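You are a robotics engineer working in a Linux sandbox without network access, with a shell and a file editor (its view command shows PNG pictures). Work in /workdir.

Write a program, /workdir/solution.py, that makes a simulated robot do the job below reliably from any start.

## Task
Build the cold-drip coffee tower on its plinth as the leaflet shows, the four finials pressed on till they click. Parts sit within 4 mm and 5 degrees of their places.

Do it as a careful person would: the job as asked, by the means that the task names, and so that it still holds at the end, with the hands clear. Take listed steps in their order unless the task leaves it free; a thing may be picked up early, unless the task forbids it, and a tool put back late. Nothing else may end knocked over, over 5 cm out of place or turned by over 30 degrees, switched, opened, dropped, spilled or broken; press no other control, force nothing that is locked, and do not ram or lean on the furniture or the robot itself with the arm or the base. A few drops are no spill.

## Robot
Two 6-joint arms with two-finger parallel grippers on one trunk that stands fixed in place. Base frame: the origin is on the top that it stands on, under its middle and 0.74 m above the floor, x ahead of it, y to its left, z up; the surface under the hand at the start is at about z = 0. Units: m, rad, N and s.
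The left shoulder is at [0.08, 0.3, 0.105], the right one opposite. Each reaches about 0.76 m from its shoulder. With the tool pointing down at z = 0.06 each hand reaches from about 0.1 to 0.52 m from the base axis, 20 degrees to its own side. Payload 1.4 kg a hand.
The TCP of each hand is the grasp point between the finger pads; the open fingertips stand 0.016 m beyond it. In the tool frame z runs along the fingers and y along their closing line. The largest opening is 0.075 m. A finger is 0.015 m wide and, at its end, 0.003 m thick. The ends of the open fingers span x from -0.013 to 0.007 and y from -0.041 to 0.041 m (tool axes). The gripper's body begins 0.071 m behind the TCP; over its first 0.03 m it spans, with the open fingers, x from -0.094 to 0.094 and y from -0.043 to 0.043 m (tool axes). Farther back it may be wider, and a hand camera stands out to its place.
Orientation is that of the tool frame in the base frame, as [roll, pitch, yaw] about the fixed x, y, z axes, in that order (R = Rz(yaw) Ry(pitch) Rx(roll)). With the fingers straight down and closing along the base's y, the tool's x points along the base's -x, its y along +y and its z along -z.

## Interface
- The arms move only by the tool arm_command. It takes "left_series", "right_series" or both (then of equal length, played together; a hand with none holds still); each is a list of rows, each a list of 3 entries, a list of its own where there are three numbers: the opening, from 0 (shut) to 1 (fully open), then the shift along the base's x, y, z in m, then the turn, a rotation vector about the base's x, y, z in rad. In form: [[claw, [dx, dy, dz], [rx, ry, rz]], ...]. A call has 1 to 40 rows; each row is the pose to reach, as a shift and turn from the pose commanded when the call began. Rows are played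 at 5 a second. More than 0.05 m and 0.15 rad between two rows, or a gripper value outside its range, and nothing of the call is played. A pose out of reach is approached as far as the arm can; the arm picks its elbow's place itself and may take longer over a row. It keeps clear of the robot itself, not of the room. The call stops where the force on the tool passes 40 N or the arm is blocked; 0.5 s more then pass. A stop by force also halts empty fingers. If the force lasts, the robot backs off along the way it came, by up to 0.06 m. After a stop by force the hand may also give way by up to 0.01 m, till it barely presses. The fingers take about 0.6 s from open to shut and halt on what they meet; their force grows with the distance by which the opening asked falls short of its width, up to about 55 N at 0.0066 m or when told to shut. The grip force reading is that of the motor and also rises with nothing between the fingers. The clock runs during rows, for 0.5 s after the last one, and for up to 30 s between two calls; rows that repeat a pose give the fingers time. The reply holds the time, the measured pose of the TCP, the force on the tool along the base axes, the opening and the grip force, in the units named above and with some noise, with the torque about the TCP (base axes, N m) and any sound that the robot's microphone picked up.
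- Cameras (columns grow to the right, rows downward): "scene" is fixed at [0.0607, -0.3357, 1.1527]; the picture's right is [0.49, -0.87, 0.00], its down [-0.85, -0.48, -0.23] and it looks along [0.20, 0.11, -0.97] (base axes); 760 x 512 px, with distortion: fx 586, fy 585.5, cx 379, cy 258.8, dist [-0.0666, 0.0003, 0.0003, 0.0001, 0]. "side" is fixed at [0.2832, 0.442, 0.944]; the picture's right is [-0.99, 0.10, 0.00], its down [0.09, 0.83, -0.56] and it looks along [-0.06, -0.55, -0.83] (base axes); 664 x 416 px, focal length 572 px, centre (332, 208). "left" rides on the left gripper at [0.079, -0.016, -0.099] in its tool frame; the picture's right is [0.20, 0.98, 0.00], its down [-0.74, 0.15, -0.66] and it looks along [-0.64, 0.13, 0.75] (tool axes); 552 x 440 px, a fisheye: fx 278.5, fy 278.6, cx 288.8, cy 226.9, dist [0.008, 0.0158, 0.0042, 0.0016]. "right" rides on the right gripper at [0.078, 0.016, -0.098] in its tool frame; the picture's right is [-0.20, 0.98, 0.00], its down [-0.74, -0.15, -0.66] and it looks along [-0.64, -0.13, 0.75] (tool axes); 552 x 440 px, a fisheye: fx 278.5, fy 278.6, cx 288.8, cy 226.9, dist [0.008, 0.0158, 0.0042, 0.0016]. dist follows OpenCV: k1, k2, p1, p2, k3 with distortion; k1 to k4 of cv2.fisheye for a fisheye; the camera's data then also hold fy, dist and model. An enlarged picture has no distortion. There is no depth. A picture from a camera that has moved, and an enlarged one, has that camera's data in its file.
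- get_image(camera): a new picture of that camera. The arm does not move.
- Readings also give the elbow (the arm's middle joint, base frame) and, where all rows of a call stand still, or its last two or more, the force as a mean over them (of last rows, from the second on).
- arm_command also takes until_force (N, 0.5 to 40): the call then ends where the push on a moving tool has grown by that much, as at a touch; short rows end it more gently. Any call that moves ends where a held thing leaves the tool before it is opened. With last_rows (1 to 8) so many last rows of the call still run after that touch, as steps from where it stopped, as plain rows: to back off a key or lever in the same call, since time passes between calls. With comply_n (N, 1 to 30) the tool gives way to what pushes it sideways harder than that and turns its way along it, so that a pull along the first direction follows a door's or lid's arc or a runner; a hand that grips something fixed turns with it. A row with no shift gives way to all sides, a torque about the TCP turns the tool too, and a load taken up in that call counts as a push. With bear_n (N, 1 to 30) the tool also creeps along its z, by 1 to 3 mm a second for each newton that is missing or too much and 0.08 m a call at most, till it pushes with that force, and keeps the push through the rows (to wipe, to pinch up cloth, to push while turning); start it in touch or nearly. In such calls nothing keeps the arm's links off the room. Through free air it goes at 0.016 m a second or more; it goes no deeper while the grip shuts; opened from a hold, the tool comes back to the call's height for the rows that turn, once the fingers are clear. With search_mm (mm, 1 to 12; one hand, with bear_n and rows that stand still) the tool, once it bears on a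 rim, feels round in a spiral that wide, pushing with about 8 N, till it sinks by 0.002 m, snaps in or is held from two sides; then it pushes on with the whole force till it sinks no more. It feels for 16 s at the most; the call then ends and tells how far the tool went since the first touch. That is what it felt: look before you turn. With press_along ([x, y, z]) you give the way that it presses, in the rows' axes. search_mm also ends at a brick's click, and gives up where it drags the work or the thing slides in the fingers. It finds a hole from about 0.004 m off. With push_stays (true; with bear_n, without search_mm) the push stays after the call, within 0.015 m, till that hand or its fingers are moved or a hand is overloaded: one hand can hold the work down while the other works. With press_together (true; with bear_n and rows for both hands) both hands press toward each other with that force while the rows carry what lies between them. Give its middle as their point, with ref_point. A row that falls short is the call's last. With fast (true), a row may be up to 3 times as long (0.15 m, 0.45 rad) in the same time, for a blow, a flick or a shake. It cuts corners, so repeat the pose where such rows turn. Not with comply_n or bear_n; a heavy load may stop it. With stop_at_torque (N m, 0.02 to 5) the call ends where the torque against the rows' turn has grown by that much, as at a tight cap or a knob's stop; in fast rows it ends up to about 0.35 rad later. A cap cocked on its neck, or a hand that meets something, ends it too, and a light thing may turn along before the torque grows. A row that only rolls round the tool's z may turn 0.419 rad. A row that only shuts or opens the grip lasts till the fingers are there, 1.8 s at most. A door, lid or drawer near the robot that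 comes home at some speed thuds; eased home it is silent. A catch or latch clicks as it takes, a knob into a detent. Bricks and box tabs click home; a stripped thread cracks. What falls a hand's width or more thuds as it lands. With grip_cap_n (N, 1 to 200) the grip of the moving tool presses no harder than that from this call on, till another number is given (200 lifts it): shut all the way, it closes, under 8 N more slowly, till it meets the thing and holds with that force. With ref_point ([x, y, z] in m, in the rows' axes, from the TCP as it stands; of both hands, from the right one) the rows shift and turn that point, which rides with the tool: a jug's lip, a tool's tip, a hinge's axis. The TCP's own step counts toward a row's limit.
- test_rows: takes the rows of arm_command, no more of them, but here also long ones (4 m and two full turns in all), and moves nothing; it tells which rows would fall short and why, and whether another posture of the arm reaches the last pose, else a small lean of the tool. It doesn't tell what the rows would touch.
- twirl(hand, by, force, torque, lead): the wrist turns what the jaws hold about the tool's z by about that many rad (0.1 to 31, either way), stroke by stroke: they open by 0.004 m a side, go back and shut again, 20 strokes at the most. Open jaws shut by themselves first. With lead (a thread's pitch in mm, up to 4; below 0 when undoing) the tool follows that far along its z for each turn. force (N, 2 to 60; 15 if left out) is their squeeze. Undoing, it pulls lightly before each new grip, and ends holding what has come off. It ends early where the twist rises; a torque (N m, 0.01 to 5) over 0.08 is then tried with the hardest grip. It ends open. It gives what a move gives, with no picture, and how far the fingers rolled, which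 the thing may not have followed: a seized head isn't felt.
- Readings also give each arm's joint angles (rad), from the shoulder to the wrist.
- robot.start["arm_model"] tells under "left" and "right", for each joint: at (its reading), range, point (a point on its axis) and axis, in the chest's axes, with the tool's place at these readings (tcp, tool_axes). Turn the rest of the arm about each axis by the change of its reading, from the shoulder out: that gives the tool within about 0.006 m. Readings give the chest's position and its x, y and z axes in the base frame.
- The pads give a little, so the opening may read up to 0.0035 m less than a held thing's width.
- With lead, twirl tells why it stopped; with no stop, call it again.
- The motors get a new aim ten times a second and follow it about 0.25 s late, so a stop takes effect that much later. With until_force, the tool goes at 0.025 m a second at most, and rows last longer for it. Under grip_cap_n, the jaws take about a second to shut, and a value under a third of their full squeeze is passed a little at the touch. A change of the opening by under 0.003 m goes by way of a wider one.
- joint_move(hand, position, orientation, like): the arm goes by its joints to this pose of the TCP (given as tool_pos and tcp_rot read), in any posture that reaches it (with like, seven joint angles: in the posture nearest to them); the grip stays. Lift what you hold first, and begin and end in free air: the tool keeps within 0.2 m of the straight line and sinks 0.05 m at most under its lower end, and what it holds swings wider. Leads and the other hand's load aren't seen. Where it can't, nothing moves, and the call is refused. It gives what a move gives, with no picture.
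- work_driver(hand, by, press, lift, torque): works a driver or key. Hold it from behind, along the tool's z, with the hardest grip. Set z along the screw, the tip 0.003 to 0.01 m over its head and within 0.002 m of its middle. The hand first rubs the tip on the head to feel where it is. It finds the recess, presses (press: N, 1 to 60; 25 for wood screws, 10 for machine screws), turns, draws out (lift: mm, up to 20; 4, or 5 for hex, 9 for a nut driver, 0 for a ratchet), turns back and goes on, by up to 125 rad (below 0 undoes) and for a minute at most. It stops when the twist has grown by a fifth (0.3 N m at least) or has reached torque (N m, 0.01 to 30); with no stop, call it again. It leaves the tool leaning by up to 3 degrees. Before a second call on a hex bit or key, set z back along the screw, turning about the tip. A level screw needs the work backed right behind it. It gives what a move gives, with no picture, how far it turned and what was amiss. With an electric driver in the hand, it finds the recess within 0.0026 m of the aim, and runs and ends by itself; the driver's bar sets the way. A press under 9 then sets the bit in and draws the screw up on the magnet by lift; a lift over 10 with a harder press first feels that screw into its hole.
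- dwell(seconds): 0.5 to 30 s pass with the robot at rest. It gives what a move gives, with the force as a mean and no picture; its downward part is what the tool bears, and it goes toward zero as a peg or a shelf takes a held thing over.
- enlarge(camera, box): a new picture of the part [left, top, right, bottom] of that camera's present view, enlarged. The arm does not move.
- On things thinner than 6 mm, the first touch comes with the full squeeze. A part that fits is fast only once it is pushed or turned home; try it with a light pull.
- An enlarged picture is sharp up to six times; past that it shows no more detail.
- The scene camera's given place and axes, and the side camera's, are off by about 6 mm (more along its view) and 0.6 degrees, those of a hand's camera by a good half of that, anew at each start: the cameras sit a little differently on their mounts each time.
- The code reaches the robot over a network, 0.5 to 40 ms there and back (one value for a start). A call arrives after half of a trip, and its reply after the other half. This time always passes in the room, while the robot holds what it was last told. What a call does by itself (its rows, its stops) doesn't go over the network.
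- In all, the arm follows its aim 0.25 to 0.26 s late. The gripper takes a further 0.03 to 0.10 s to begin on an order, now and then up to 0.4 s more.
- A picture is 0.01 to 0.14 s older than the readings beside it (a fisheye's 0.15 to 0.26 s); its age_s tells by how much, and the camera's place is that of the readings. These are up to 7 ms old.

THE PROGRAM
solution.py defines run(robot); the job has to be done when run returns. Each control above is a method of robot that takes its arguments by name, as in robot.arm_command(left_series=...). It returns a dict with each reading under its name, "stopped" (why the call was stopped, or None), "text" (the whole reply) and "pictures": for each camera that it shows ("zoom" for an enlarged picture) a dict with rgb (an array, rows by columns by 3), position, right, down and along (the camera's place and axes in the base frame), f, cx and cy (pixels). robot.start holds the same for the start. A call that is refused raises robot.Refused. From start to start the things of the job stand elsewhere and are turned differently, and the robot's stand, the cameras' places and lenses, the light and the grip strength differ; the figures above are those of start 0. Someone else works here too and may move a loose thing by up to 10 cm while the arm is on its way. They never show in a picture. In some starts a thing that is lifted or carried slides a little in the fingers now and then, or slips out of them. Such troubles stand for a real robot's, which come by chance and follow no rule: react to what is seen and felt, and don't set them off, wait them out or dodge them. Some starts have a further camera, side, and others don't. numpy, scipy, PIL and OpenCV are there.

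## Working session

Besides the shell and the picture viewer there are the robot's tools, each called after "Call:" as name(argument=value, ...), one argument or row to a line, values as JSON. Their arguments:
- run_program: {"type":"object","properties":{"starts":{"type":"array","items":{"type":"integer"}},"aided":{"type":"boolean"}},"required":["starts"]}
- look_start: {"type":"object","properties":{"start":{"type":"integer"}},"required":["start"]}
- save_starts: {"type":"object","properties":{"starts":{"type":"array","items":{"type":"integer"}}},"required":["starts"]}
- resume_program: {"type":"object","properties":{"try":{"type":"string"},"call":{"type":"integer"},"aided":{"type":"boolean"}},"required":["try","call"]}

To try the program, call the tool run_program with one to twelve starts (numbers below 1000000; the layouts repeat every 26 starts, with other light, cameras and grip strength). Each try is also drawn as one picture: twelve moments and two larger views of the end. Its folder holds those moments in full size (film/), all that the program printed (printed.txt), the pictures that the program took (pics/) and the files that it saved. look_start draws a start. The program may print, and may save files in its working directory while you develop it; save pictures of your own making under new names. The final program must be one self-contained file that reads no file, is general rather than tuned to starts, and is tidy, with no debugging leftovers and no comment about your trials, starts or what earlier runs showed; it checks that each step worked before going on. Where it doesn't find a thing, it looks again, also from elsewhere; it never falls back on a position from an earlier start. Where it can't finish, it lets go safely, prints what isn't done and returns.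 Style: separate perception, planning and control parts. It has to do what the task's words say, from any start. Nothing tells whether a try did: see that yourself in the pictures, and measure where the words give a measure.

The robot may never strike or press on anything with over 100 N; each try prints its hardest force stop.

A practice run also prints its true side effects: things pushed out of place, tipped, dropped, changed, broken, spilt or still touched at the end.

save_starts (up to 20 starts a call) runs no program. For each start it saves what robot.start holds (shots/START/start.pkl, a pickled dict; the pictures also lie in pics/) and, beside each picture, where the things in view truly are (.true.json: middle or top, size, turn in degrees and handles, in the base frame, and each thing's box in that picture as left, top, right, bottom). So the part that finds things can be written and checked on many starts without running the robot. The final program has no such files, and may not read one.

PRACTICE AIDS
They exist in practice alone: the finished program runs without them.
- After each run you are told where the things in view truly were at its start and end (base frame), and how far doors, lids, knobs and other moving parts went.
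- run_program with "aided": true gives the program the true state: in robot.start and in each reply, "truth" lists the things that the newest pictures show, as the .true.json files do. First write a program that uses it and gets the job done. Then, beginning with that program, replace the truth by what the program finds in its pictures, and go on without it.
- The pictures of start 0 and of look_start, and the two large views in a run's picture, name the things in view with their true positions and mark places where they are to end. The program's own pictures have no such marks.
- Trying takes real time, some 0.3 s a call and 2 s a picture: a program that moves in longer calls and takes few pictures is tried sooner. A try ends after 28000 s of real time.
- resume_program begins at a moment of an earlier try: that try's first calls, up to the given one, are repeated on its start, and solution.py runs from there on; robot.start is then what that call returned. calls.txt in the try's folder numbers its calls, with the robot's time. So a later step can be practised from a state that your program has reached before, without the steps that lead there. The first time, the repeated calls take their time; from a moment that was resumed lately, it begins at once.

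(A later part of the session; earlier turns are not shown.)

```bash
cd /workdir && cat src/70_hand.py
```

```text
# ---------------------------------------------------------------- control: what one hand can do

class Hand:
    """An arm with its camera: it travels, picks parts up and seats them, or parks and watches its mate do so."""
    GAP, BITE = 0.003, 0.008
    PECKS = np.array([(0, 0), (0, 0), (0, 0), (1.8, 0), (-1.8, 0), (0, 1.5), (0, -1.5), (3.6, 0), (-3.6, 0)]) / 1000
    RUN_UP = np.array([0, 0, 0.015, 0.02, 0, 0])

    def __init__(self, world, finder, name):
        self.world, self.finder, self.name, self.camera = world, finder, name, world.hands[name]
        self.arm, self.mate, self.grasp, self.barred = Arm(world.robot, self.camera), None, None, []
        self.calibrated, self.parking, self.trail = False, folded(1.7 * SIDES[name]), []

    @property
    def load(self):
        return next((body for body in self.world.bodies if body.holder is self.camera), None)

    @property
    def in_tool(self):
        return self.camera.mount @ self.load.pose

    @property
    def parked(self):
        return np.abs(self.parking - self.arm.joints).max() < 0.05

    @property
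    def onlookers(self):
        return [self.mate.camera, *self.world.fixed[::-1]]

    def space(self, *skipped, also=(), by_readings=False):
        base = BASES[self.mate.name]
        things = self.world.obstacles(*skipped) + [base, (base[0] @ spin(self.mate.parking[0]), PARKED_ARM), *also]
        return Space(self.name, things, self.barred, self.camera.frames if by_readings else None)

    def _go(self, posture):
        balls = hand_balls(self.name, max(self.camera.opening, self.arm.opening))
        if self.load:
            balls = np.r_[balls, load_balls(self.load.kind, self.in_tool)]
        space, start = self.space(by_readings=True), self.arm.joints
        near = np.r_[way_stations(self.name, start), way_stations(self.name, posture)]
        aside = [end + [swing, 0, 0, 0, 0, 0] for swing in (-0.5, -0.25, 0.25, 0.5)
                 for end in (start, folded(start[0]), folded(posture[0]), *near[2::5])]
        for stations, berth in ((near, 0.025), (np.r_[near[::2], [*aside, *self.trail]], 0.017)):
            path = plan_path(space, [start, posture, *stations], balls, berth, self.arm.can_follow)
            if path is not None:
                self.trail = [*self.trail, start, *path[:-1]][-8:]
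                return self.arm.follow(path, 0.025 if self.load else 0.035)
        self.barred.append(posture)
        raise Mishap("there is no free path")

    def travel(self, posture):
        if not np.all(np.isfinite(posture)):
            raise Mishap("a pose is out of reach")
        if not self.arm.aim_known:
            self._go(folded(self.arm.joints[0]))
            self.arm.restate_aim()
        if np.abs(posture - self.arm.joints).max() > 0.02:
            self._go(posture)

    def rise(self, height):
        self.arm.glide(shift(0, 0, height) @ self.camera.tool(), 0.004 if self.load else 0.006)

    def park(self, plinth):
        """Gets out of the way, and finds how the camera then stands to the plinth."""
        if not self.parked:
            self.arm.opening = WIDEST
            self.travel(self.parking)
            self.camera.loosen(3.0, scale=4.0)
            for _ in range(2):
                self.world.look(self.camera, plinth)

    def calibrate(self, bodies):
        """Learns the arm's errors from its fingertips and from looks at the first thing that it can get near."""
        self.world.measure_fingers(self.camera)
        for body in bodies:
            postures = vantage_points(self.space(), body.kind.middle(body.pose), 5)
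            for posture in postures:
                if self.arm.can_follow([posture]):
                    self.travel(posture)
                    self.world.look(self.camera, body)
            if len(postures) > 2:
                break
        self.world.measure_fingers(self.camera)
        self.calibrated = True

    def admits(self, hold):
        """Whether the robot's own checks let the hand come down to a hold. If not, its posture is barred."""
        tool = hold.pose @ hold.grasp.pose
        above, goal = (self.camera.readings_for(shift(0, 0, z) @ tool) for z in (hold.rise, -0.003))
        corners = [folded(self.arm.joints[0]), folded(goal[0]), above, goal, goal + self.RUN_UP]
        if self.arm.can_follow(corners, hold.grasp.opening):
            return True
        self.barred.append(joints_for(self.name, tool))
        note('  barred', self.name, goal.round(2))
        return False

    def settle(self, pose, point, play, weights, tries):
        """Brings the tool to a pose, till the weighted miss at a point on it is within play. Returns that miss."""
        bias = np.zeros(6)
        for attempt in range(tries + 1):
            now = self.camera.tool()
            step = np.r_[apply(pose, point) - apply(now, point), rotvec(pose[:3, :3] @ now[:3, :3].T)]
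            note('   settle %.1f' % (1000 * np.linalg.norm(weights @ step)), (step * 1000).round(1))
            miss = np.linalg.norm(weights @ step)
            if np.linalg.norm(step[:3]) > 0.018 or attempt > 2 and miss > 0.007:
                raise Mishap("the hand is held up on its way")
            good = miss < play * (1 + 0.08 * attempt)
            if good or attempt == tries or (bias := self.arm.trim(step, point, weights, bias)) is None:
                return miss

    def sight(self, body, slide):
        """Measures a loose part that may have been nudged or moved."""
        world, rack = self.world, None if body.peg is None else self.world.of_kind(RACK)[0]
        if not rack:
            world.doubt(body, body.drift(slide))
        elif slide > 0.001 and not world.look(self.camera, rack):
            if world.in_sight(self.camera, rack, plainly=True) and not world.look(self.camera, rack):
                self.give_up(rack)
        for upset in (0.002, 0.004) if rack else (0.005, 0.012):
            if world.look(self.camera, body, upsets=[body.drift(upset)]):
                return
        rack_gone = rack and not any(world.look(camera, rack) for camera in (self.camera, *world.fixed))
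        self.give_up(rack if rack_gone else body)

    def give_up(self, body):
        self.finder.lose(body)
        raise Mishap(f"the {body.kind.name} is not where it was")

    def sight_guide(self, guide):
        """Measures a part of the tower, which may have been jogged. Returns whether it was found."""
        found = self.world.look(self.camera, guide)
        if not found and self.world.in_sight(self.camera, guide, plainly=True):
            note('  jogged?', guide.kind.name)
            self.world.doubt_tower()
            found = self.world.look(self.camera, guide)
        return bool(found)

    def pick(self, body, hold):
        kind, world, arm, self.grasp = body.kind, self.world, self.arm, hold.grasp
        likeness, hover = inverse(body.pose) @ hold.pose, hover_height(kind, body.pose)

        def above(height):
            rot = aligning(hold.pose[:3, 2], body.pose[:3, 2]) @ hold.pose[:3, :3]
            return frame(rot if kind.round else (body.pose @ likeness)[:3, :3],
                         body.pose[:3, 3] + height * UP) @ self.grasp.pose

        arm.opening, arm.clicked = self.grasp.opening, False
        self.travel(self.camera.readings_for(above(hover + 0.006)))
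        self.sight(body, 0.003)
        arm.glide(above(hover - 0.005))
        self.sight(body, 0.0005)
        arm.glide(above(0.002))
        world.look(self.camera, body)
        arm.relax()
        self.settle(above(0), (0, 0, 0.01), 0.0015, np.diag([1, 1, 0.5, 0.03, 0.03, 0.005 if kind.round else 0.03]), 4)
        arm.set_opening(0, 6, grip_cap_n=kind.squeeze)
        note('  grip', kind.name, arm.width, arm.reply[self.name + '_finger_force'])
        if not self.grips():
            raise Mishap(f"the fingers missed the {kind.name}")
        world.take(body, self.camera)
        self.check_load([0.0005, 0.002, 0.0003], [0.02, 0.008, 0.03])
        arm.weight, clear = kind.weight, world.placing(body)[0][2, 3] + 2 * HOVER
        for _ in range(2):
            if (lack := clear - world.placing(body)[0][2, 3]) > 0.007:
                self.rise(lack)
                self.check_load([0.0005, 0.0002, 0.0005], [0.004, 0.02, 0.004])

    def grips(self):
        return bool(self.arm.opening == 0 and -0.005 < self.arm.width - self.grasp.width < 0.003)

    def _slip(self, slides, twists):
        """Covariance of the held part's pose for slides along the tool's axes and twists about the pads."""
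        axes = self.camera.mount[:3, :3].T
        lever = carried(self.load.pose[:3, 3] - apply(inverse(self.camera.mount), (0, 0, 0.005)))
        return lever @ block_diag(axes, axes) @ variances(slides, twists) @ block_diag(axes, axes).T @ lever.T

    def check_load(self, slides, twists):
        """Measures the held part, which has settled in the fingers by about this much, or may have slid further."""
        self.world.doubt(self.load, self._slip(slides, twists))
        if self.grips() and not self.world.in_sight(self.camera, self.load):
            return
        slips = [self._slip([far, 0.0007, far], [0.015, min(35 * far, 0.3), 0.015]) for far in (0.003, 0.009, 0.016)]
        for upsets in (slips, slips[1:]) * self.grips():
            if self.world.look(self.camera, self.load, upsets=upsets):
                return
        raise Mishap(f"the {self.load.kind.name} is not seen in the fingers")

    def lofty(self, pose):
        """The posture for a pose of the tool, or a higher one if that is as easy, in case the held part slides."""
        low, high = postures = np.array([self.camera.readings_for(shift(0, 0, z) @ pose) for z in (0, 0.01)])
        if joint_margin(high) < 0.1 or high[2] < 0.5:
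            return low
        gaps = self.space(by_readings=True).clearance(postures, hand_balls(self.name, self.camera.opening))
        return high if gaps[1] > min(gaps[0], 0.03) - 0.001 else low

    def carry_above(self, seat, rise):
        """Takes the held part to above a pose. Returns the turn about its own axis with which it will stand there."""
        kind, grasp = self.load.kind, replace(self.grasp, pose=inverse(self.in_tool))
        for _ in range(8):
            score, pose = best_stance(self.space(), kind, seat, grasp, rise)
            if score > 0 and self.admits(Hold(score, None, grasp, pose, rise)):
                self.travel(self.lofty(shift(0, 0, rise) @ pose @ grasp.pose))
                self.check_load([0.0002] * 3, [0.002, 0.005, 0.002])
                return inverse(seat) @ pose
        raise Mishap(f"the {kind.name} sits in the fingers so that it cannot be put there")

    def align(self, step, by_own_camera=True):
        """Measures the held part and its seat together. The hand's own camera is weak in depth; a second one helps."""
        guides, ray = [guide.body for guide in step.guides], unit(self.load.pose[:3, 3])
        found = [self.sight_guide(guides[0]), self.world.look(self.camera, *guides[1:])] if by_own_camera else []
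        depth = block_diag(np.outer(ray, ray) * 0.003 ** 2, np.zeros((3, 3)))
        seen = self.world.compare(self.onlookers, self.load, guides, [depth])
        note('  second view', seen)
        if by_own_camera and not seen and not any(found):
            self.camera.loosen(3.0, scale=4.0)
            raise Mishap(f"the seat of the {step.kind.name} is not seen")

    def height_over(self, step):
        """How far the highest point of the held part's foot is above its seat."""
        foot = np.c_[PINS, [0] * 4] / 1000 if self.load.kind is SHELF else np.zeros((1, 3))
        return apply(self.camera.tool() @ self.in_tool, foot)[:, 2].max() - step.seat()[2, 3]

    def enter(self, step, pose):
        """Lowers the held part into the mouth of its fit, which it meets with the tool at this pose."""
        arm, point = self.arm, self.in_tool[:3, 3]
        rates = arm.sinking_rates(point)
        weights = np.diag([1, 1, 0.4, 0.03, 0.03, 0.005 if step.kind.round else 0.055])
        weights[:2, 2] = arm.slopes(point)[:2] @ rates
        arm.relax()
        poised = self.camera.tool(self.camera.readings_for(pose) - self.GAP * rates)
        if self.settle(poised, point, step.play, weights, 8) > 0.0035:
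            raise Mishap("the hand is held up over the seat")
        gap = apply(self.camera.tool(), point)[2] - apply(pose, point)[2]
        note_truth('  before', self, step)
        arm.advance(rates * (gap + self.BITE), 8)
        note('  entered %.1f' % (1000 * (self.height_over(step) - step.depth)), (step_between(self.camera.tool() @ self.in_tool, pose @ self.in_tool) * 1000).round(1))
        return self.height_over(step) < max(step.depth - 0.55 * self.BITE, 0.0035)

    def lower(self, step, above, goal):
        """Lowers the held part down a fit to a height, stage by stage. Returns whether it followed."""
        height = self.height_over(step)
        for level in np.linspace(height, goal, int(max(height - goal - 0.002, 0) / 0.012) + 2)[1:]:
            self.arm.glide(above(step, level), 0.003)
            note('  down', (step_between(self.camera.tool() @ self.in_tool, above(step, 0) @ self.in_tool) * 1000).round(1), self.arm.reply[self.name + '_force'])
            if self.height_over(step) > level + 0.007:
                return False
        return True

    def insert(self, step, above):
        """Takes the held part through its fits. Returns whether it is seen to be home."""
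        stages = [(step.lead_in, step.depth + self.GAP + 0.001)] * bool(step.lead_in) + [(step, -0.002)]
        if not all(self.enter(fit, above(fit, fit.depth)) and self.lower(step, above, goal) for fit, goal in stages):
            return False
        if step.kind is FINIAL:
            self.press_home()
        if not self.arm.clicked:
            self.arm.relax()
            self.camera.loosen(0.8)
            self.check_load([0.0003] * 3, [0.004, 0.01, 0.004])
            self.world.look(self.camera, step.guides[0].body)
            self.align(step, by_own_camera=False)
        note('  home? %.1f' % (1000 * self.height_over(step)), self.arm.clicked)
        return self.height_over(step) < (0.0015 if step.kind is FINIAL else 0.0035)

    def press_home(self):
        """Presses the held part down, harder and harder, till it clicks."""
        arm, point, force = self.arm, self.in_tool[:3, 3], 0
        arm.relax()
        posture = arm.joints
        while not arm.clicked and force < 18:
            arm.push(posture, point, force + 6, force)
            force += 6
        if force:
            arm.push(posture, point, 0, force)

    def place(self, step):
        """Sets the held part on its seat. After a miss it measures again, and then tries spots round the seat."""
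        likeness = self.carry_above(step.seat(), step.rise + HOVER)
        ahead = unit((self.world.placing(self.load)[0] - self.camera.locate()[0])[:3, 3] * [1, 1, 0])
        aside, first = np.zeros(3), step.lead_in or step

        def above(fit, height):
            return frame(pos=aside + height * UP) @ fit.seat() @ likeness @ inverse(self.in_tool)

        if step.rise > first.depth + HOVER:
            self.align(step)
            self.arm.glide(above(first, step.rise + self.GAP), 0.004)
        else:
            self.sight_guide(step.guides[0].body)
        for along, across in self.PECKS:
            aside = along * ahead + across * np.cross(UP, ahead)
            self.arm.glide(above(first, first.depth + self.GAP + 0.001), 0.004)
            self.check_load([0.0003] * 3, [0.003, 0.01, 0.003])
            self.align(step)
            self.arm.clicked = False
            if self.insert(step, above) or self.fastened():
                return
            for guide in first.supports:
                self.world.doubt(guide.body, standing(0.0004) * (guide.kind is not PLINTH))
        self.arm.glide(above(first, step.rise + HOVER), 0.004)
        raise Mishap(f"the {step.kind.name} does not go in")

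    def fastened(self):
        return self.arm.clicked and self.load.kind is FINIAL

    def put_down(self, spot, gap=0.0):
        """Lets go of the held part at a spot on the table, or this far above it."""
        body, likeness = self.load, self.carry_above(shift(0, 0, gap) @ spot, 2 * HOVER)
        for height, pace in ((0.004, 0.004), (-0.003, 0.002)):
            self.arm.glide(shift(0, 0, gap + height) @ spot @ likeness @ inverse(self.in_tool), pace)
        self.let_go()
        body.pose = frame(aligning(body.pose[:3, 2], spot[:3, 2]) @ body.pose[:3, :3], [*body.pose[:2, 3], spot[2, 3]])
        self.world.doubt(body, body.drift(0.003))

    def let_go(self):
        body, arm = self.load, self.arm
        arm.weight = 0.0
        arm.relax()
        self.world.leave(body)
        arm.set_opening(min(self.grasp.width + 0.012, self.grasp.opening), 4)
        self.rise(hover_height(body.kind, body.pose))

    def recover(self):
        """After a mishap, gets clear of whatever the hand is near, and writes off a part that it no longer holds."""
        if self.load and self.fastened():
            return
        self.arm.set_opening(self.arm.opening, 4)
        self.arm.aim_known = False
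        if self.load and not self.grips():
            note('  LOST', self.load.kind.name, self.arm.width, self.camera.tool()[:3, 3].round(3))
            self.finder.lose(self.load)
            self.arm.weight = 0.0
        if not self.load and self.arm.opening == 0:
            self.arm.set_opening(self.grasp.opening, 4)
        balls = hand_balls(self.name, self.arm.opening)
        if self.load or self.space(by_readings=True).clearance(self.arm.joints[None], balls)[0] < 0.02:
            self.rise(0.04)
```

```bash
cd /workdir && cat src/80_job.py final_run.py
```

```text
# ---------------------------------------------------------------- the job

class Stuck(Exception):
    """The job cannot go on."""


class Builder:
    """Works through the leaflet, and puts right what goes wrong on the way."""
    STANCES = [(1.7, -0.35, 1.35, 1.45), (0, -0.35, 1.35, 1.45), (2.4, 0.3, 0.5, 1.45), (0.9, -0.35, 1.35, 1.45)]
    ATTEMPTS = 8

    def __init__(self, robot):
        self.world = World(robot)
        self.finder = Finder(self.world)
        self.hands = {name: Hand(self.world, self.finder, name) for name in SIDES}
        for hand, mate in itertools.permutations(self.hands.values()):
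            hand.mate, hand.arm.other = mate, mate.arm
        self.steps = leaflet_steps()

    @property
    def plinth(self):
        return next(iter(self.world.of_kind(PLINTH)), None)

    def call_up(self, hand, *bodies):
        """Gets a hand ready for work, and its mate out of the way."""
        hand.mate.park(self.plinth)
        if not hand.calibrated:
            hand.calibrate([self.plinth, *self.world.of_kind(RACK), *bodies])

    def hiding_places(self):
        """Where a thing was last seen, and points round the tower and the arms' bases, the nearest to it first."""
        last = self.plinth.pose[:3, 3] if self.finder.last_loss is None else self.finder.last_loss
        rings = [apply(pose, 0.11 * circle(4)) for pose in (self.plinth.pose, *(base for base, _ in BASES.values()))]
        return sorted([last, *np.concatenate(rings)], key=lambda point: np.linalg.norm(point - last))

    def close_views(self, point, count):
        """Pairs of a hand and a posture in which its camera sees a point, for the nearer hand if it has any."""
        hands = sorted(self.hands.values(), key=lambda hand: np.linalg.norm(point - shoulder(hand.name)))
        views = [(hand, posture) for hand in hands for posture in vantage_points(hand.space(), point, count)]
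        return views[:count]

    def viewpoints(self):
        """Moves the arms on and on, and yields each camera that then shows something new."""
        for count, (swing, *posture) in enumerate(self.STANCES):
            for hand in self.hands.values():
                with suppress(Mishap):
                    hand.travel(np.r_[swing * SIDES[hand.name], posture, 0, 0])
            yield from self.world.fixed[:1 + (count > 0)]
        for point in self.hiding_places() if self.plinth else ():
            for hand, posture in self.close_views(point, 2):
                with suppress(Mishap):
                    self.call_up(hand)
                    hand.travel(posture)
                    yield hand.camera

    def confirm(self, suspect):
        """Whether a suspect stands up to a hand camera's looks from two sides, which also tell just how it rests."""
        outcomes = []
        for hand, posture in self.close_views(suspect.kind.middle(suspect.pose), 4):
            with suppress(Mishap):
                self.call_up(hand)
                hand.travel(posture)
                if self.world.in_sight(hand.camera, suspect):
                    outcomes.append(bool(self.world.look(hand.camera, suspect, upsets=[suspect.drift(0.004)])))
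            if 2 in (outcomes.count(True), outcomes.count(False)):
                break
        note('  confirm', suspect.kind.name, outcomes, suspect.kind.middle(suspect.pose).round(3), round(np.degrees(lean_of(suspect.pose))))
        return outcomes.count(True) > outcomes.count(False) or not outcomes

    def survey(self, least_views=1):
        """Looks for whatever is missing from one viewpoint after another, and then once more with less care."""
        for least_quality in (0.72, 0.62):
            for count, camera in enumerate(self.viewpoints(), 1):
                for suspect in self.finder.scan(camera, least_quality):
                    self.finder.examine(suspect, self.confirm)
                note('survey', camera.name, {k.name: n for k, n in self.finder.missing().items()})
                if count >= least_views and not self.finder.missing():
                    return

    def adopt_plinth(self):
        """Takes the plinth to be where it was last found, and with it all that has been built on it."""
        if not self.plinth:
            raise Stuck("the plinth was not found")
        former, self.steps[0].body = self.steps[0].body, self.plinth
        if former and former is not self.plinth:
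            self.plinth.pose = self.plinth.pose @ spin(np.pi * (former.pose[:3, 0] @ self.plinth.pose[:3, 0] < 0))
            for step in [step for step in self.steps[1:] if step.body]:
                self.world.rest_on(step.body, step.supports[0].body, step.seat(), standing(step.play))

    def begin(self):
        """Finds the kit, and where each hand is to park: facing the plinth or, if that is near, turned outward."""
        for hand in self.hands.values():
            with suppress(Mishap):
                hand.arm.follow([folded(0)], 0.035)
                hand.arm.restate_aim()
        self.survey(2)
        self.adopt_plinth()
        self.finder.foreign = self.finder.covered
        for hand in self.hands.values():
            x, y, _ = self.plinth.pose[:3, 3] - shoulder(hand.name)
            hand.parking = folded(np.arctan2(y, x) + 1.3 * SIDES[hand.name] * (np.hypot(x, y) < 0.28))

    def loose(self, kind):
        return [body for body in self.world.of_kind(kind) if not body.seated]

    def spots_for(self, body, lying):
        """Where a part can be put down: standing if it can stand, and if asked for also lying."""
        things = self.world.obstacles(body)
        return [spot for rest in {False, lying} for spot in free_spots(body.kind, rest, self.finder.bare, things)]

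    def spaces(self, *skipped, also=()):
        return [hand.space(*skipped, also=also) for hand in self.hands.values()]

    def clearing(self, body, *keep_off):
        """A part with the transfer that takes it to open ground, clear of the tower and some other things, or None."""
        things = [(self.plinth.pose, TOWER), *keep_off]
        spots = free_spots(body.kind, False, self.finder.bare, self.world.obstacles(body) + things)
        transfer = plan_clearing(self.spaces(body), self.spaces(body, also=things), body.kind, body.pose, spots)
        return transfer and (body, transfer)

    def clear_for_tower(self):
        """The clearing of a part that the tower would shut in, if there is one."""
        for body in [body for kind in (SHELF, CYLINDER, FILTER, FINIAL, FLASK, LID) for body in self.loose(kind)]:
            options = itertools.product(self.spaces(body, also=[(self.plinth.pose, TOWER)]), grasps_of(body.kind))
            if not holds_at(body.kind, body.pose, 2 * HOVER, options) and (clearing := self.clearing(body)):
                return clearing
        return None

    def clear_for(self, body):
        """The clearing of the nearest part that keeps the fingers from another, if there is one."""
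        middle = body.kind.middle(body.pose)
        gaps = {other: block_distances([middle], [(other.pose, other.kind.bulk)])[0]
                for kind in STOCK if kind.grip.any() for other in self.loose(kind) if other is not body}
        for other in sorted((other for other in gaps if gaps[other] < 0.1), key=gaps.get):
            if clearing := self.clearing(other, (frame(pos=middle * [1, 1, 0]), np.array([drum(0.08, 0, 0.02)]))):
                return clearing
        return None

    def choose(self, step):
        """The part to take for a step, and the transfer to make with it."""
        if step is self.steps[1] and (clearing := self.clear_for_tower()):
            return clearing
        loose = self.loose(step.kind)
        if not loose:
            raise Stuck(f"no {step.kind.name} was found")
        for indirect in (False, True):
            options = []
            for body in loose:
                spots = self.spots_for(body, lies(body.pose)) if indirect else []
                transfer = plan_transfer(self.spaces(body), step.kind, body.pose, step.seat(), step.rise + HOVER, spots)
                if transfer:
                    parked = self.hands[transfer.source.space.hand].parked
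                    options.append((transfer.score * (0.85 if parked else 1), body, transfer))
            best = max(options, key=lambda option: option[0], default=None)
            if best and (indirect or best[0] > 0.2):
                return best[1:]
        if clearing := self.clear_for(loose[0]):
            return clearing
        raise Stuck(f"there is no way to take a {step.kind.name} to its seat")

    def inspect(self, steps):
        """Makes sure that the parts of these steps still stand on their seats."""
        cameras = [*self.world.fixed, *self.world.hands.values()]
        for step in steps:
            if not any(self.world.look(camera, step.body) for camera in cameras) and not self.confirm(step.body):
                self.finder.lose(step.body)
                step.body.seated, step.body = False, None
                raise Mishap(f"a {step.kind.name} has left its seat")

    def fetch(self, step):
        """Picks up a part for a step. Returns the hand that holds it, or None if it had to be put down on the way."""
        if step.kind is SHELF:
            self.inspect(step.supports)
        self.finder.take_stock(self.world.fixed[0])
        if self.finder.stale or not self.loose(step.kind):
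            self.survey()
            self.adopt_plinth()
        for _ in range(30):
            body, transfer = self.choose(step)
            hand = self.hands[transfer.source.space.hand]
            self.call_up(hand, body)
            if hand.admits(transfer.source) and hand.admits(transfer.target):
                break
        else:
            raise Stuck(f"the arms cannot get to the {step.kind.name}")
        note('STEP', body.kind.name, hand.name, round(transfer.score, 2), round(np.degrees(np.pi - lean_of(transfer.source.grasp.pose))), transfer.source.grasp.width, transfer.direct or (transfer.target.pose[:2, 3], lies(transfer.target.pose)), 'LYING' * int(lies(body.pose)))
        hand.pick(body, transfer.source)
        if transfer.direct:
            return hand
        hand.put_down(transfer.target.pose)
        return None

    def holder(self):
        return next((hand for hand in self.hands.values() if hand.load), None)

    def mount(self, step):
        hand = self.holder()
        if hand and hand.load.kind is not step.kind:
            self.set_aside(hand)
        elif hand := hand or self.fetch(step):
            body = hand.load
            if not hand.fastened():
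                hand.place(step)
            fastened = hand.fastened()
            hand.let_go()
            self.verify(hand, step, body, fastened)

    def verify(self, hand, step, body, fastened):
        """Checks that the part that was let go of stands on its seat."""
        world, guides, twist = self.world, [guide.body for guide in step.guides], 0.02 * (not step.kind.round)
        world.doubt(body, variances([0.0012] * 3, [0.02, 0.02, twist]))
        for guide in step.supports:
            world.doubt(guide.body, standing(0.0004) * (guide.kind is not PLINTH))
        hand.sight_guide(guides[0])
        upset = variances([0.003] * 3, [0.05, 0.05, 2 * twist])
        seen = [bool(world.look(hand.camera, body, upsets=[upset])), world.compare(hand.onlookers, body, guides)]
        seat = step.seat()
        miss = body.pose[:3, 3] - seat[:3, 3]
        note('  placed', seen, (miss * 1000).round(1), round(np.degrees(lean_of(body.pose)), 1))
        if not fastened and not any(seen):
            self.finder.lose(body)
            raise Mishap(f"the {step.kind.name} is not seen on its seat")
        if not fastened and (np.hypot(*miss[:2]) > 0.0045 or miss[2] > 0.003 or lean_of(body.pose) > 0.085):
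            raise Mishap(f"the {step.kind.name} is not home")
        pose = frame(rot_z(yaw_of(body.pose)), seat[:3, 3])
        world.rest_on(body, step.supports[0].body, pose, standing(step.play) + variances([0] * 5, twist / 2))
        world.look(hand.camera, body)
        body.seated, step.body = True, body

    def set_aside(self, hand):
        """Puts the held part down safely: on the table, standing if it can, or the needle in its cup."""
        body, peg = hand.load, ON_RACK[-1][1]
        option = [(hand.space(), replace(hand.grasp, pose=inverse(hand.in_tool)))]
        for rack in self.world.of_kind(RACK) * (body.kind is NEEDLE):
            if holds_at(NEEDLE, rack.pose @ peg, 2 * HOVER, option):
                support = Step(RACK, [], (0, 0, 0), 0, 0, 0, [], rack)
                hand.place(Step(NEEDLE, [support], peg[:3, 3] * 1000, 13, 13, 0.7, [support]))
                hand.let_go()
                self.world.rest_on(body, rack, rack.pose @ peg, standing(0.001))
                body.peg = peg
                return
        for lying, gap in ((False, 0), (False, 0.006), (True, 0), (True, 0.015)):
            holds = [(hold.score, spot) for spot in self.spots_for(body, lying)
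                     for hold in holds_at(body.kind, shift(0, 0, gap) @ spot, 2 * HOVER, option)]
            if holds:
                hand.put_down(max(holds, key=lambda hold: hold[0])[1], gap)
                return
        raise Mishap(f"there is no room to put the {body.kind.name} down")

    def recover(self, regrasp):
        for hand in self.hands.values():
            with suppress(Mishap):
                hand.recover()
        if regrasp and (hand := self.holder()) and not hand.fastened():
            with suppress(Mishap):
                self.set_aside(hand)

    def build(self):
        attempts, mishaps = Counter(), Counter()
        while step := next((step for step in self.steps if not step.body), None):
            attempts[step] += 1
            if attempts[step] > self.ATTEMPTS:
                raise Stuck(f"the {step.kind.name} could not be seated")
            if attempts[step] == 1: note_state(self)
            try:
                self.mount(step)
            except Mishap as mishap:
                note('MISHAP', mishap)
                mishaps[step] += 1
                self.recover(regrasp=mishaps[step] % 2 == 0)
            for hand in self.hands.values() if step.body else ():
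                hand.barred = []

    def finish(self):
        """Leaves the hands empty and clear."""
        for _ in range(3):
            if (hand := self.holder()) and hand.fastened():
                with suppress(Mishap):
                    hand.let_go()
            elif hand:
                self.recover(regrasp=True)
        for hand in self.hands.values():
            with suppress(Mishap):
                hand.travel(folded(1.7 * SIDES[hand.name]))
def run(robot):
    builder = Builder(robot)
    try:
        builder.begin()
        builder.build()
    except Exception as trouble:
        print("The job was broken off:", trouble)
    builder.finish()
    left = [step.kind.name for step in builder.steps[1:] if not step.body]
    print("Not done: " + ", ".join(left) if left else "The tower is built.")
```

```bash
cd /workdir && cat src/50_plan.py; sed -n 1,110p src/60_arm.py
```

```text
# ---------------------------------------------------------------- planning: free space, grasps and paths

TRUNK = [(np.eye(4), np.array([drum(58, 0, 35), drum(42, 35, 75), drum(24, 75, 900)]) / 1000)]
BASES = {hand: (shift(*shoulder(hand)[:2], 0), np.array([(14, 84, 24, 0, 0, 60), drum(52, 60, 135)]) / 1000)
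         for hand in SIDES}
STAND = TRUNK + list(BASES.values())
GUARD_BALLS = np.array([(x, y, z, 28) for x, z in ((-75, -66), (-11, -55)) for y in (-35, 35)]) / 1000
PARKED_ARM = np.array([drum(55, 50, 200), (70, 0, 55, 0, 200, 270), (130, 0, 60, 0, 270, 580)]) / 1000
TILTS = np.radians([-90, -65, -30, -20, -10, 0, 8, 16, 24, 30, 36, 42, 48, 56, 65, 75, 82, 90, 105, 120])
HOVER = 0.012


def folded(swing):
    """A posture, high above the kit, in which an arm swings freely and its camera looks ahead."""
    return np.array([swing, -0.7, 1.6, 1.47, 0, 0])


class Space:
    """What one arm must keep clear of: the table, itself, barred postures and things (pairs of a pose and blocks).

    Where postures are readings, true_frames gives the links' frames for them.
    """

    def __init__(self, hand, things, barred, true_frames=None):
        self.hand, self.things, self.barred, self.true_frames = hand, things, np.reshape(barred, (-1, 6)), true_frames

    def gaps(self, joints, on_tool):
        """For each posture, the gap to the things (less an allowance that grows up the arm) and to the robot."""
        frames = link_frames(self.hand, joints)
        true = self.true_frames(joints) if self.true_frames else frames
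        centres, radii = robot_balls(true, on_tool)
        far = np.linalg.norm(centres - apply_each(true[:, 6], (0, 0, 0.014))[:, None], axis=2)
        above_table = np.where(far < 0.045, centres[..., 2] + 0.01, centres[..., 2])
        outer = np.minimum(block_distances(centres, self.things), above_table) - radii - np.minimum(0.05 * far, 0.008)
        to_trunk, guarded = block_distances(centres, TRUNK) - radii, np.r_[on_tool, GUARD_BALLS]
        centres = robot_balls(frames, guarded)[0][:, :len(guarded)]
        upper_arm = (centres - frames[:, 1, None, :3, 3]) @ frames[:, 1, :3, :3]
        upper_arm[..., 2] -= np.clip(upper_arm[..., 2], 0, LINKS[2, 2])
        own = np.minimum(np.linalg.norm(upper_arm, axis=2) - 0.04, block_distances(centres, [BASES[self.hand]]))
        return outer.min(axis=1), np.c_[own - guarded[:, 3], to_trunk].min(axis=1)

    def clearance(self, joints, on_tool):
        return np.minimum(*self.gaps(joints, on_tool))

    def bars(self, joints):
        return np.any(np.abs(joints[:, None] - self.barred).max(axis=2) < 0.15, axis=1)


def load_balls(kind, in_tool):
    """Balls that roughly fill a held part, in the tool's frame."""
    balls = []
    for half_x, half_y, corner, _, bottom, top in kind.blocks:
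        radius = min(corner, max((top - bottom) / 2, 0.004), 0.012)
        spots = corner * circle(10) * (1 - radius / corner) if corner > radius else np.zeros((1, 3))
        if half_x:
            spots = np.array(list(itertools.product(np.linspace(-1, 1, 9) * (half_x + corner - radius),
                                                    np.linspace(-1, 1, 3) * (half_y + corner - radius), [0])))
        levels = np.linspace(bottom + radius, max(top - radius, bottom + radius), int((top - bottom) / 0.016) + 1)
        balls += [np.r_[apply(in_tool, spot + level * UP), radius] for spot in spots for level in levels]
    return np.array(balls)


@dataclass
class Grasp:
    """The tool's pose in a part's frame, the part's width between the pads, and the opening to come and go with."""
    pose: np.ndarray
    width: float
    opening: float
    merit: float


def grasps_of(kind):
    """Each way to hold a part, at each tilt of the hand about the line that the fingers close on."""
    holds = [(np.eye(4), kind.grip[1], 0.018, 1.0)]
    if kind is SHELF:
        for side in (-1, 1):
            by_hole_and_side = shift(-0.002, 0.0213 * side, 0)
            by_hole_and_end = frame(rot_z(np.pi / 2), (0.0395 * side, -0.002, 0))
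            holds += [(shift(x * side, 0, 0), kind.grip[1], 0.018, merit) for x, merit in ((0.03, 0.7), (0.046, 0.4))]
            holds += [(by_hole_and_end, 0.053, 0.012, 0.6), (by_hole_and_side, 0.0153, 0.011, 0.55)]
    for (place, width, spare, merit), tilt in itertools.product(holds, TILTS):
        height = kind.grip[0] + 0.006 * np.cos(tilt) + max(0.007 * np.sin(tilt), -0.005 * np.sin(tilt))
        past_axis = 0.006 if abs(tilt) < 1.0 else min(0.006, width / 2 - 0.001)
        pose = place @ frame(rot_y(np.pi - tilt), height * UP) @ shift(0, 0, past_axis - 0.016)
        yield Grasp(pose, width, min(width + spare, WIDEST), merit / (1 + 0.4 * abs(tilt - 0.15)))
    for tilt, roll in itertools.product((-0.3, -0.15), (-0.23, 0.23)) if kind is FINIAL else ():
        pose = frame(rot_y(np.pi - tilt) @ rot_x(roll), 0.0155 * UP) @ shift(0, 0, -0.011)
        yield Grasp(pose, kind.grip[1], kind.grip[1] + 0.012, 0.5)


def lower_grasps(kind):
    """Grasps nearer to the foot of a rod, by which it can be drawn out of a tight place."""
    for grasp, drop in itertools.product(grasps_of(kind), (0.024, 0.047)):
        for flip in (np.eye(4), frame(rot_y(np.pi), 2 * (kind.grip[0] + 0.006) * UP)):
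            yield replace(grasp, pose=shift(0, 0, -drop) @ flip @ grasp.pose, merit=0.7 * grasp.merit)


def likenesses(kind):
    """The turns about its own axis that leave a part looking the same."""
    count = 36 if kind.round else 2
    return np.array([spin(2 * np.pi * k / count) for k in range(count)])


def hover_height(kind, pose):
    """How far the hand rises from its grasp till the fingertips are clear of the part."""
    return HOVER + (kind.radius + 0.008 if lies(pose) else kind.height - kind.grip[0])


def best_stance(space, kind, pose, grasp, rise):
    """Of the like poses of a part, the one at which the grasp is easiest, with a score that is positive if it works."""
    poses = pose @ likenesses(kind)
    lifts = np.array([shift(0, 0, z) for z in np.linspace(0, max(rise, hover_height(kind, pose)), 4)])
    joints = joints_for(space.hand, lifts[:, None] @ poses @ grasp.pose)
    margin = np.minimum(joint_margin(joints), np.nan_to_num(joints[..., 2]) - 0.4).min(axis=0)
    tips = apply(grasp.pose, [(x, y * grasp.opening / 2, 0.016) for x in (-0.005, 0.007) for y in (-1, 1)])
    scrapes = (poses[:, 2, :3] @ tips.T + poses[:, 2, 3:]).min(axis=1) < -0.003
    score = np.minimum(margin / 0.2, 1) * ~(scrapes | space.bars(joints[0]) | space.bars(joints[-1]))
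    usable = np.flatnonzero(score > 0)
    if len(usable):
        gaps = space.gaps(joints[:, usable].reshape(-1, 6), hand_balls(space.hand, grasp.opening))
        outer, own = (gap.reshape(4, -1).min(axis=0) for gap in gaps)
        twist = np.abs(joints[0, usable, 4]) + 0.5 * np.abs(joints[0, usable, 5])
        stretch = np.maximum(1.2 - joints[0, usable, 2], 0)
        score[usable] = np.min([score[usable], (outer + 0.002) / 0.014, (own + 0.012) / 0.042], axis=0)
        score[usable] /= 1 + 0.15 * twist + 0.4 * stretch
    return score.max(), poses[score.argmax()]


@dataclass
class Hold:
    """A hand, its grasp, the like pose of the part that the grasp refers to, and how far the hand rises from there."""
    score: float
    space: Space
    grasp: Grasp
    pose: np.ndarray
    rise: float


def holds_at(kind, pose, rise, options):
    """Those of the options, pairs of a space and a grasp, that work on a part at this pose."""
    stances = [(best_stance(space, kind, pose, grasp, rise), space, grasp) for space, grasp in options]
    return [Hold(score, space, grasp, like, rise) for (score, like), space, grasp in stances if score > 0.15]


@dataclass
class Transfer:
    """One grasp where it takes a part and where it leaves it: at its seat, or else on the table to be taken anew."""
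    score: float
    source: Hold
    target: Hold
    direct: bool = True


def best_transfer(kind, holds, pose, rise=2 * HOVER):
    """The transfer by that one of some holds which does best at a second pose too, or None."""
    best = None
    for hold in sorted(holds, key=lambda h: -h.score * h.grasp.merit):
        if not best or 1.2 * hold.score * hold.grasp.merit > best.score:
            for other in holds_at(kind, pose, rise, [(hold.space, hold.grasp)]):
                low, high = sorted((hold.score, other.score))
                best = better(best, Transfer(low * (1 + 0.2 * high) * hold.grasp.merit, hold, other))
    return best


def better(a, b):
    return b if b and (not a or b.score > a.score) else a


def plan_transfer(spaces, kind, source, target, rise, spots):
    """The best way to take a part to a target, directly or by way of one of some spots, or None."""
    options = list(itertools.product(spaces, grasps_of(kind)))
    firsts = holds_at(kind, source, 2 * HOVER, options)
    best = best_transfer(kind, firsts, target, rise)
    if spots and kind.slender and lies(source):
        firsts += holds_at(kind, source, 2 * HOVER, itertools.product(spaces, lower_grasps(kind)))
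    lasts = holds_at(kind, target, rise, options) if firsts and spots else []
    for spot in spots:
        onward = best_transfer(kind, lasts, spot)
        if onward and (not best or 0.4 * onward.score > best.score) and (there := best_transfer(kind, firsts, spot)):
            best = better(best, replace(there, score=0.4 * min(there.score, onward.score), direct=False))
    return best


def plan_clearing(spaces, later, kind, source, spots):
    """The best way to take a part to a spot where it can still be held in the later spaces, or None."""
    firsts, best = holds_at(kind, source, 2 * HOVER, itertools.product(spaces, grasps_of(kind))), None
    for spot in spots:
        there = best_transfer(kind, firsts, spot)
        if there and (not best or there.score > best.score):
            holds = holds_at(kind, spot, 2 * HOVER, itertools.product(later, grasps_of(kind)))
            ease = sum(min(hold.score, 1) for hold in holds) / (len(later) * len(TILTS))
            best = better(best, replace(there, score=there.score * ease, direct=False))
    return best


def postures_between(hand, a, b, pace):
    """Postures on the straight line from a to b (without a), at most pace apart at the tool."""
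    poses = tool_pose(hand, np.linspace(a, b, 6))
    steps = np.array([step_between(*pair) for pair in itertools.pairwise(poses)])
    length = 5 * max(np.linalg.norm(steps[:, :3], axis=1).max(), np.linalg.norm(steps[:, 3:], axis=1).max() / 3)
    return np.linspace(a, b, int(max(length, np.abs(b - a).max() / 4) / pace) + 2)[1:]


def way_stations(hand, joints):
    """Postures higher up than a given one, from just above it to the folded arm."""
    pose = tool_pose(hand, joints)
    inward = unit((shoulder(hand) - pose[:3, 3]) * [1, 1, 0])
    lifts = np.array([frame(pos=rise * (UP + back * inward))
                      for rise in (0.03, 0.06, 0.1, 0.15, 0.21, 0.28) for back in (-0.4, 0, 0.4, 1.0, 2.5)])
    above = joints_for(hand, lifts @ pose)
    above = above[np.all(np.isfinite(above), axis=1) & (np.abs(above[:, 0] - joints[0]) < 0.5)]
    high = [folded(joints[0]) + [0, lean, bend, 0, *wrist]
            for lean, bend in ((0, 0), (0.25, -0.5), (0, 0.35)) for wrist in (joints[4:], (0, 0))]
    return np.clip(np.r_[above, high], LOWER + 0.06, UPPER - 0.06)


def plan_path(space, stations, on_tool, berth, allowed):
    """Corners of a short path from the first station to the second, by way of the others, or None.

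    The path keeps high, gives everything about this berth away from its ends, and is allowed.
    """
    stations = np.array(stations)
    ends, end_gaps = space.true_frames(stations[:2])[:, 6, :3, 3], space.clearance(stations[:2], on_tool)

    def penalty(postures):
        points = space.true_frames(postures)[:, None, 6, :3, 3]
        wanted = np.minimum(end_gaps, 0.008) - 0.003 + 0.12 * np.linalg.norm(points - ends, axis=2)
        lack = np.minimum(wanted.min(axis=1), berth) - space.clearance(postures, on_tool)
        heights = ends[:, 2] + 0.6 * np.linalg.norm((points - ends)[..., :2], axis=2)
        low = np.minimum(heights.min(axis=1), 0.15) - points[:, 0, 2]
        return np.where(lack < 0.008, 150 * np.maximum(lack, 0) + 3 * np.maximum(low, 0), np.inf)

    nodes = np.r_[stations[:2], stations[2:][np.isfinite(penalty(stations[2:])) & (joint_margin(stations[2:]) > 0.03)]]
    points = tool_pose(space.hand, nodes)[:, :3, 3]
    costs = 0.05 + np.linalg.norm(points - points[:, None], axis=2) + 0.12 * np.abs(nodes - nodes[:, None]).max(axis=2)
    checked, refusals = set(), 0
    for _ in range(800):
        before, route = dijkstra(costs, indices=0, return_predecessors=True)[1], [1]
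        while route[0] > 0:
            route.insert(0, before[route[0]])
        if route[0] < 0 or refusals > 12:
            return None
        legs = list(itertools.pairwise(route))
        if checked.issuperset(legs):
            if allowed(nodes[route[1:]]):
                return nodes[route[1:]]
            refusals += 1
            for leg in legs:
                costs[leg] += 0.5
        for a, b in set(legs) - checked:
            costs[a, b] += penalty(postures_between(space.hand, nodes[a], nodes[b], 0.012)).max()
            checked.add((a, b))
    return None
# ---------------------------------------------------------------- control: moving one arm

class Mishap(Exception):
    """Something went wrong that a fresh look and another try may put right."""


def within_row_limits(start, poses):
    """The poses, with more put in wherever one lies too far from the last for a row."""
    rows = []
    for a, b in itertools.pairwise([start, *poses]):
        step = step_between(a, b)
        count = int(max(np.linalg.norm(step[:3]) / 0.048, np.linalg.norm(step[3:]) / 0.145)) + 1
        rows += [moved(a, step * (k + 1) / count) for k in range(count)]
    return np.array(rows)


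class Arm:
    """Drives one arm through postures, aiming ahead of each soft joint by as much as friction and load hold it back."""
    STIFFNESS = np.array([80.0, 80, 80, 10, 10, 10])
    FRICTION = np.array([0.004, 0.005, 0.004, 0.009, 0.009, 0.008])
    FRICTION_BY_LOAD = np.array([0, 0.0012, 0.0013, 0.004, 0, 0])
    SCATTER = np.array([0.002, 0.003, 0.003, 0.003, 0.0025, 0.003])

    def __init__(self, robot, camera):
        self.robot, self.camera, self.hand = robot, camera, camera.name
        self.reply, self.aim, self.aim_known = robot.start, told_pose(robot.start, self.hand), False
        self.other = None
        self.opening, self.weight, self.clicked = WIDEST, 0.0, False

    @property
    def joints(self):
        return self.camera.joints

    @property
    def width(self):
        return self.reply[self.hand + "_grip_width"]

    def friction(self, posture):
        return self.FRICTION + self.FRICTION_BY_LOAD * np.abs(gravity_torques(link_frames(self.hand, posture)))

    def slopes(self, point):
        """The step of a point, given in the tool's frame, for a unit turn of each joint."""
        frames = link_frames(self.hand, self.joints)
        return joint_slopes(frames, apply(frames[6], point))

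    def _series(self, poses, opening):
        """Rows for these poses, whose turns run on smoothly past half a turn."""
        steps = np.array([step_between(self.aim, pose) for pose in poses])
        for before, step in itertools.pairwise(steps):
            other_way = step[3:] - 2 * np.pi * unit(step[3:])
            step[3:] = min(step[3:], other_way, key=lambda option: np.linalg.norm(option - before[3:]))
        return {self.hand + "_series": [[float(opening / WIDEST), s[:3].tolist(), s[3:].tolist()] for s in steps]}

    def _take_in(self, reply, aim):
        """Keeps a reply's readings, and raises a mishap if the call did not get to its aim."""
        self.reply, self.aim = reply, aim
        self.clicked |= any(sound in str(reply.get("heard")) for sound in ("snap", "click"))
        self.camera.track(joints_for(self.hand, told_pose(reply, self.hand)), self.width)
        if reply.get("heard"): note('  heard', reply['heard'])
        if reply["stopped"] or any("out of reach" in key for key in reply):
            for arm in (self, self.other):
                arm.aim, arm.aim_known = told_pose(reply, arm.hand), False
            raise Mishap(reply["stopped"] or "the arm fell short of its aim")

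    def command(self, postures, **options):
        """Plays aims for the joints, one to a row."""
        frames = link_frames(self.hand, postures[-1])
        aims = postures + self.weight * joint_slopes(frames, frames[6, :3, 3])[2] / self.STIFFNESS
        poses = within_row_limits(self.aim, tool_pose(self.hand, np.clip(aims, LOWER + 0.005, UPPER - 0.005)))
        while len(poses):
            turns = np.cumsum([np.linalg.norm(step_between(*pair)[3:]) for pair in itertools.pairwise(poses[:40])])
            rows, poses = np.split(poses, [1 + np.count_nonzero(turns < 2.4)])
            try:
                reply = self.robot.arm_command(**self._series(rows, self.opening), **options)
            except self.robot.Refused as refusal:
                raise Mishap(str(refusal)) from refusal
            self._take_in(reply, rows[-1])

    def restate_aim(self):
        """In free air, gives the arm its present pose as an absolute aim, for later rows to count from."""
        pose = tool_pose(self.hand, self.joints)
        try:
            reply = self.robot.joint_move(hand=self.hand, position=pose[:3, 3].tolist(),
                                          orientation=Rotation.from_matrix(pose[:3, :3]).as_euler("xyz").tolist(),
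                                          like=list(self.reply[self.hand + "_joint angles"]))
        except self.robot.Refused:
            return
        self._take_in(reply, pose)
        self.aim_known = True

    def can_follow(self, corners, opening=None):
        """Whether the robot's own checks let the arm pass through these postures."""
        if not np.all(np.isfinite(corners)) or joint_margin(np.array(corners)).min() < 0:
            return False
        lines = [np.linspace(a, b, min(int(np.abs(b - a).max() / 0.15), 9) + 2)[1:]
                 for a, b in itertools.pairwise([self.joints, *corners])]
        poses = tool_pose(self.hand, np.concatenate(lines)[-40:])
        try:
            reply = self.robot.test_rows(**self._series(poses, self.opening if opening is None else opening))
        except self.robot.Refused:
            return True
        if "fall short" in reply["text"]: note('  test', reply["text"][:200])
        return "fall short" not in reply["text"]

    def follow(self, corners, pace):
        """Goes through the corner postures on straight lines, by about pace a row."""
        aims, last = [], self.joints
        for corner in corners:
            if np.abs(corner - last).max() > 1e-6:
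                line = postures_between(self.hand, last, corner, pace)
```

```bash
cd /workdir && grep -nE "STEP|MISHAP|LOST|barred|test" runs/023_start158/notes.txt | tail -12 | cut -c1-260; cat smoke.py | head -60; cat rv.py | head -40; ls runs/023_start158 | head -30
```

```text
129:233 STEP wooden leg right 0.93 30 0.017 True 
165:277 STEP wooden leg right 1.04 24 0.017 True 
198:318 STEP wooden leg right 1.08 16 0.017 True 
239:366 STEP shelf right 0.63 8 0.053 True 
291:413 STEP coffee cylinder right 1.07 24 0.048 True 
324:454 STEP drip filter right 0.37 24 0.012 True 
363:498 STEP brass post right 1.02 30 0.014 True 
397:540 STEP brass post right 1.01 36 0.014 True 
435:583 STEP brass post right 1.03 30 0.014 True 
469:622 STEP brass post right 0.99 36 0.014 True 
517:693   test left hand would fall short: row 18, 19, 20, 21, 22, 23, 24, 25 (row 18: the arm would meet the other arm; short by 0.022 m and 0.087 rad; no clear posture reaches the last pose from here)
518:693   barred left [-1.39  0.88  1.1   1.17  0.52 -1.27]
from dev import *
import dev,traceback,copy
G=dev.__dict__
class Fake(FakeSurvey):
    class Refused(Exception): pass
    def __init__(s,r,n):
        super().__init__(r,n);s.aim={h:told_pose(s.start,h) for h in SIDES};s.q={h:joints_for(h,s.aim[h]) for h in SIDES};s.w={h:.075 for h in SIDES};s.t=0;s.calls=0;s.pics=0;s.log=[];s.truth=None;s.worst=(1,'')
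    def reply(s):
        r={'stopped':None,'text':''}
        for h in SIDES:
            T=tool_pose(h,s.q[h]);r.update({h+'_tool_pos':T[:3,3],h+'_tcp_rot':Rotation.from_matrix(T[:3,:3]).as_euler('xyz'),h+'_grip_width':s.w[h],h+'_finger_force':0,h+'_force':0,h+'_joint angles':s.q[h]})
        return r
    def arm_command(s,grip_cap_n=None,**k):
        (key,rows),=k.items();h=key.split('_')[0];base=s.aim[h];H=s.b.hands[h];s.calls+=1;s.t+=len(rows)*.2+.5;s.log.append(0);s.b.calls=s.calls
        for o,d,r in rows:
            P=moved(base,np.r_[d,r]);st=step_between(s.aim[h],P)
            if np.linalg.norm(st[:3])>.05 or np.linalg.norm(st[3:])>.15: raise s.Refused('row too long %s'%st)
            s.aim[h]=P;a=joints_for(h,P);F=link_frames(h,a);a=a-H.arm.weight*joint_slopes(F,F[6,:3,3])[2]/H.arm.STIFFNESS;f=H.arm.friction(a);s.q[h]=np.clip(s.q[h],a-f,a+f)
            s.w[h]=o*.075 if o>0 else H.grasp.width-.001
        r=s.reply()
        if H.load and H.load.kind is FINIAL and H.camera.tool()[2,3]>.19 and (tool_pose(h,s.q[h])@H.in_tool)[2,3]<.203+.003: r['heard']='snap'
        return r
    def joint_move(s,hand,position,orientation,like):
        s.aim[hand]=frame(Rotation.from_euler('xyz',orientation).as_matrix(),position);return s.reply()
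    def test_rows(s,**k):
        assert len(list(k.values())[0])<=40
        return {'text':'every row is in reach'}
def fake_fit(view,shape,pose,cov,occ=()):
    l=outline_of(view,shape,pose,occ);rows=np.einsum('ni,nij->nj',l.normals,l.motion)*3
    return Fit(pose,rows.T@rows,np.zeros(6),.95,l.points)
def go(r,n,hook=None):
    t=time.time();R=Fake(r,n);G['_REC'][:]=[R];G['_NOTES'].clear();G['note_fit']=G['note_state']=lambda *a:None
    b=R.b=Builder(R);b.hiding_places=lambda:[];b.world.fixed=b.world.fixed[:1];G['fit_pose']=real_fit
    try:
        b.begin();print(n,'missing',[k.name for k in b.finder.missing()],'plinth',b.plinth.pose[:2,3].round(2),'%.0fs'%(time.time()-t))
        G['fit_pose']=fake_fit;b.world.clutter=[]
        for t_ in truth(n):
            k=KN.get(t_['name'])
            if k in b.finder.missing() and all(np.linalg.norm(x.pose[:2,3]-t_['centre'][:2])>.02 for x in b.world.of_kind(k)): b.world.bodies.append(Body(b.world.belief,k,tpose(t_),on_table(.002)))
        def zoom(c,*a):
            R.pics+=1;v=copy.copy(c.lens)
            if c.name in SIDES: v.told_pose=tool_pose(c.name,c.joints)@c.told_mount
            return v
        b.world.zoom=zoom;b.finder.take_stock=lambda c:None
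        if hook: hook(b,R)
        b.build()
    except Exception: print(traceback.format_exc()[-300:])
    b.finish()
    N=G['_NOTES'];print(' done',sum(s.body is not None for s in b.steps),'calls',R.calls,'pics',R.pics,'sim %.0f'%R.t,'cpu %.0f'%(time.time()-t),'noview',sum('second view False' in x for x in N))
    print('  ',' '.join('%s%s:%s/%s%s'%(x.split()[-6+1+0][:0],x.split('STEP ')[1].split()[-5 if 'True' in x else 0][0],x.split()[-4],x.split()[-3],'' if 'True' in x else '!') for x in N if 'STEP' in x))
    for x in N:
        if 'MISHAP' in x: print('  ',x[:150])
    open(f'/workdir/v/smoke{n}.txt','w').write('\n'.join(N));sys.stdout.flush()
    return b,R
real_fit=fit_pose
if __name__=='__main__':
    for r,n in SURV:
        if str(n) in sys.argv[1:]: go(r,n)
from dev import *
def getrun(n,s):
    L=load(n,s);F=pickle.load(open(f'/workdir/runs/{n:03d}_start{s}/fits.pkl','rb'));return L,F
def viewof(L,i):
    p=dict(list(L['log'][i]['r']['pictures'].values())[0])
    if p['rgb'].ndim<3: p['rgb']=cv2.imdecode(p['rgb'],1)
    return View(p)
KINDS={k.name:k for k in (PLINTH,RACK,LEG,POST,SHELF,CARAFE,CYLINDER,FLASK,FILTER,NEEDLE,LID,FINIAL,LEAFLET)}
def occ_of(f):
    o=placed(hand_shape(f['opening']),inverse(f['mount'])) if f['mount'] is not None else []
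    for n,p in f['others']: o+=placed(KINDS[n].shape,p)
    return o
def show(L,F,calls,out,cols=3,s=1,over=True):
    ims=[]
    for f in F['fits']:
        if f['call']+1 in calls:
            v=viewof(L,f['call']);im=cv2.resize(v.rgb,None,fx=s,fy=s,interpolation=cv2.INTER_CUBIC)
            if over: im=draw(v,KINDS[f['kind']].shape,f['pose'],occ_of(f) if not f['riders'] else (),im,s=s)
            cv2.putText(im,'%d %s %.2f'%(f['call']+1,f['kind'],f['q']),(5,20),0,.6,(0,0,255),2);ims.append(cv2.resize(im,(int(552*s),int(440*s))))
    while len(ims)%cols: ims.append(ims[0]*0)
    cv2.imwrite(out,np.vstack([np.hstack(ims[i:i+cols]) for i in range(0,len(ims),cols)])[...,::-1])
calls.txt
film
film.png
fits.pkl
log.pkl
notes.txt
pics
printed.txt
solution.py
state_01_55.bin
state_02_167.bin
state_03_230.bin
state_04_274.bin
state_05_315.bin
state_06_359.bin
state_07_410.bin
state_08_451.bin
state_09_495.bin
state_10_537.bin
state_11_580.bin
state_12_619.bin
state_13_663.bin
```

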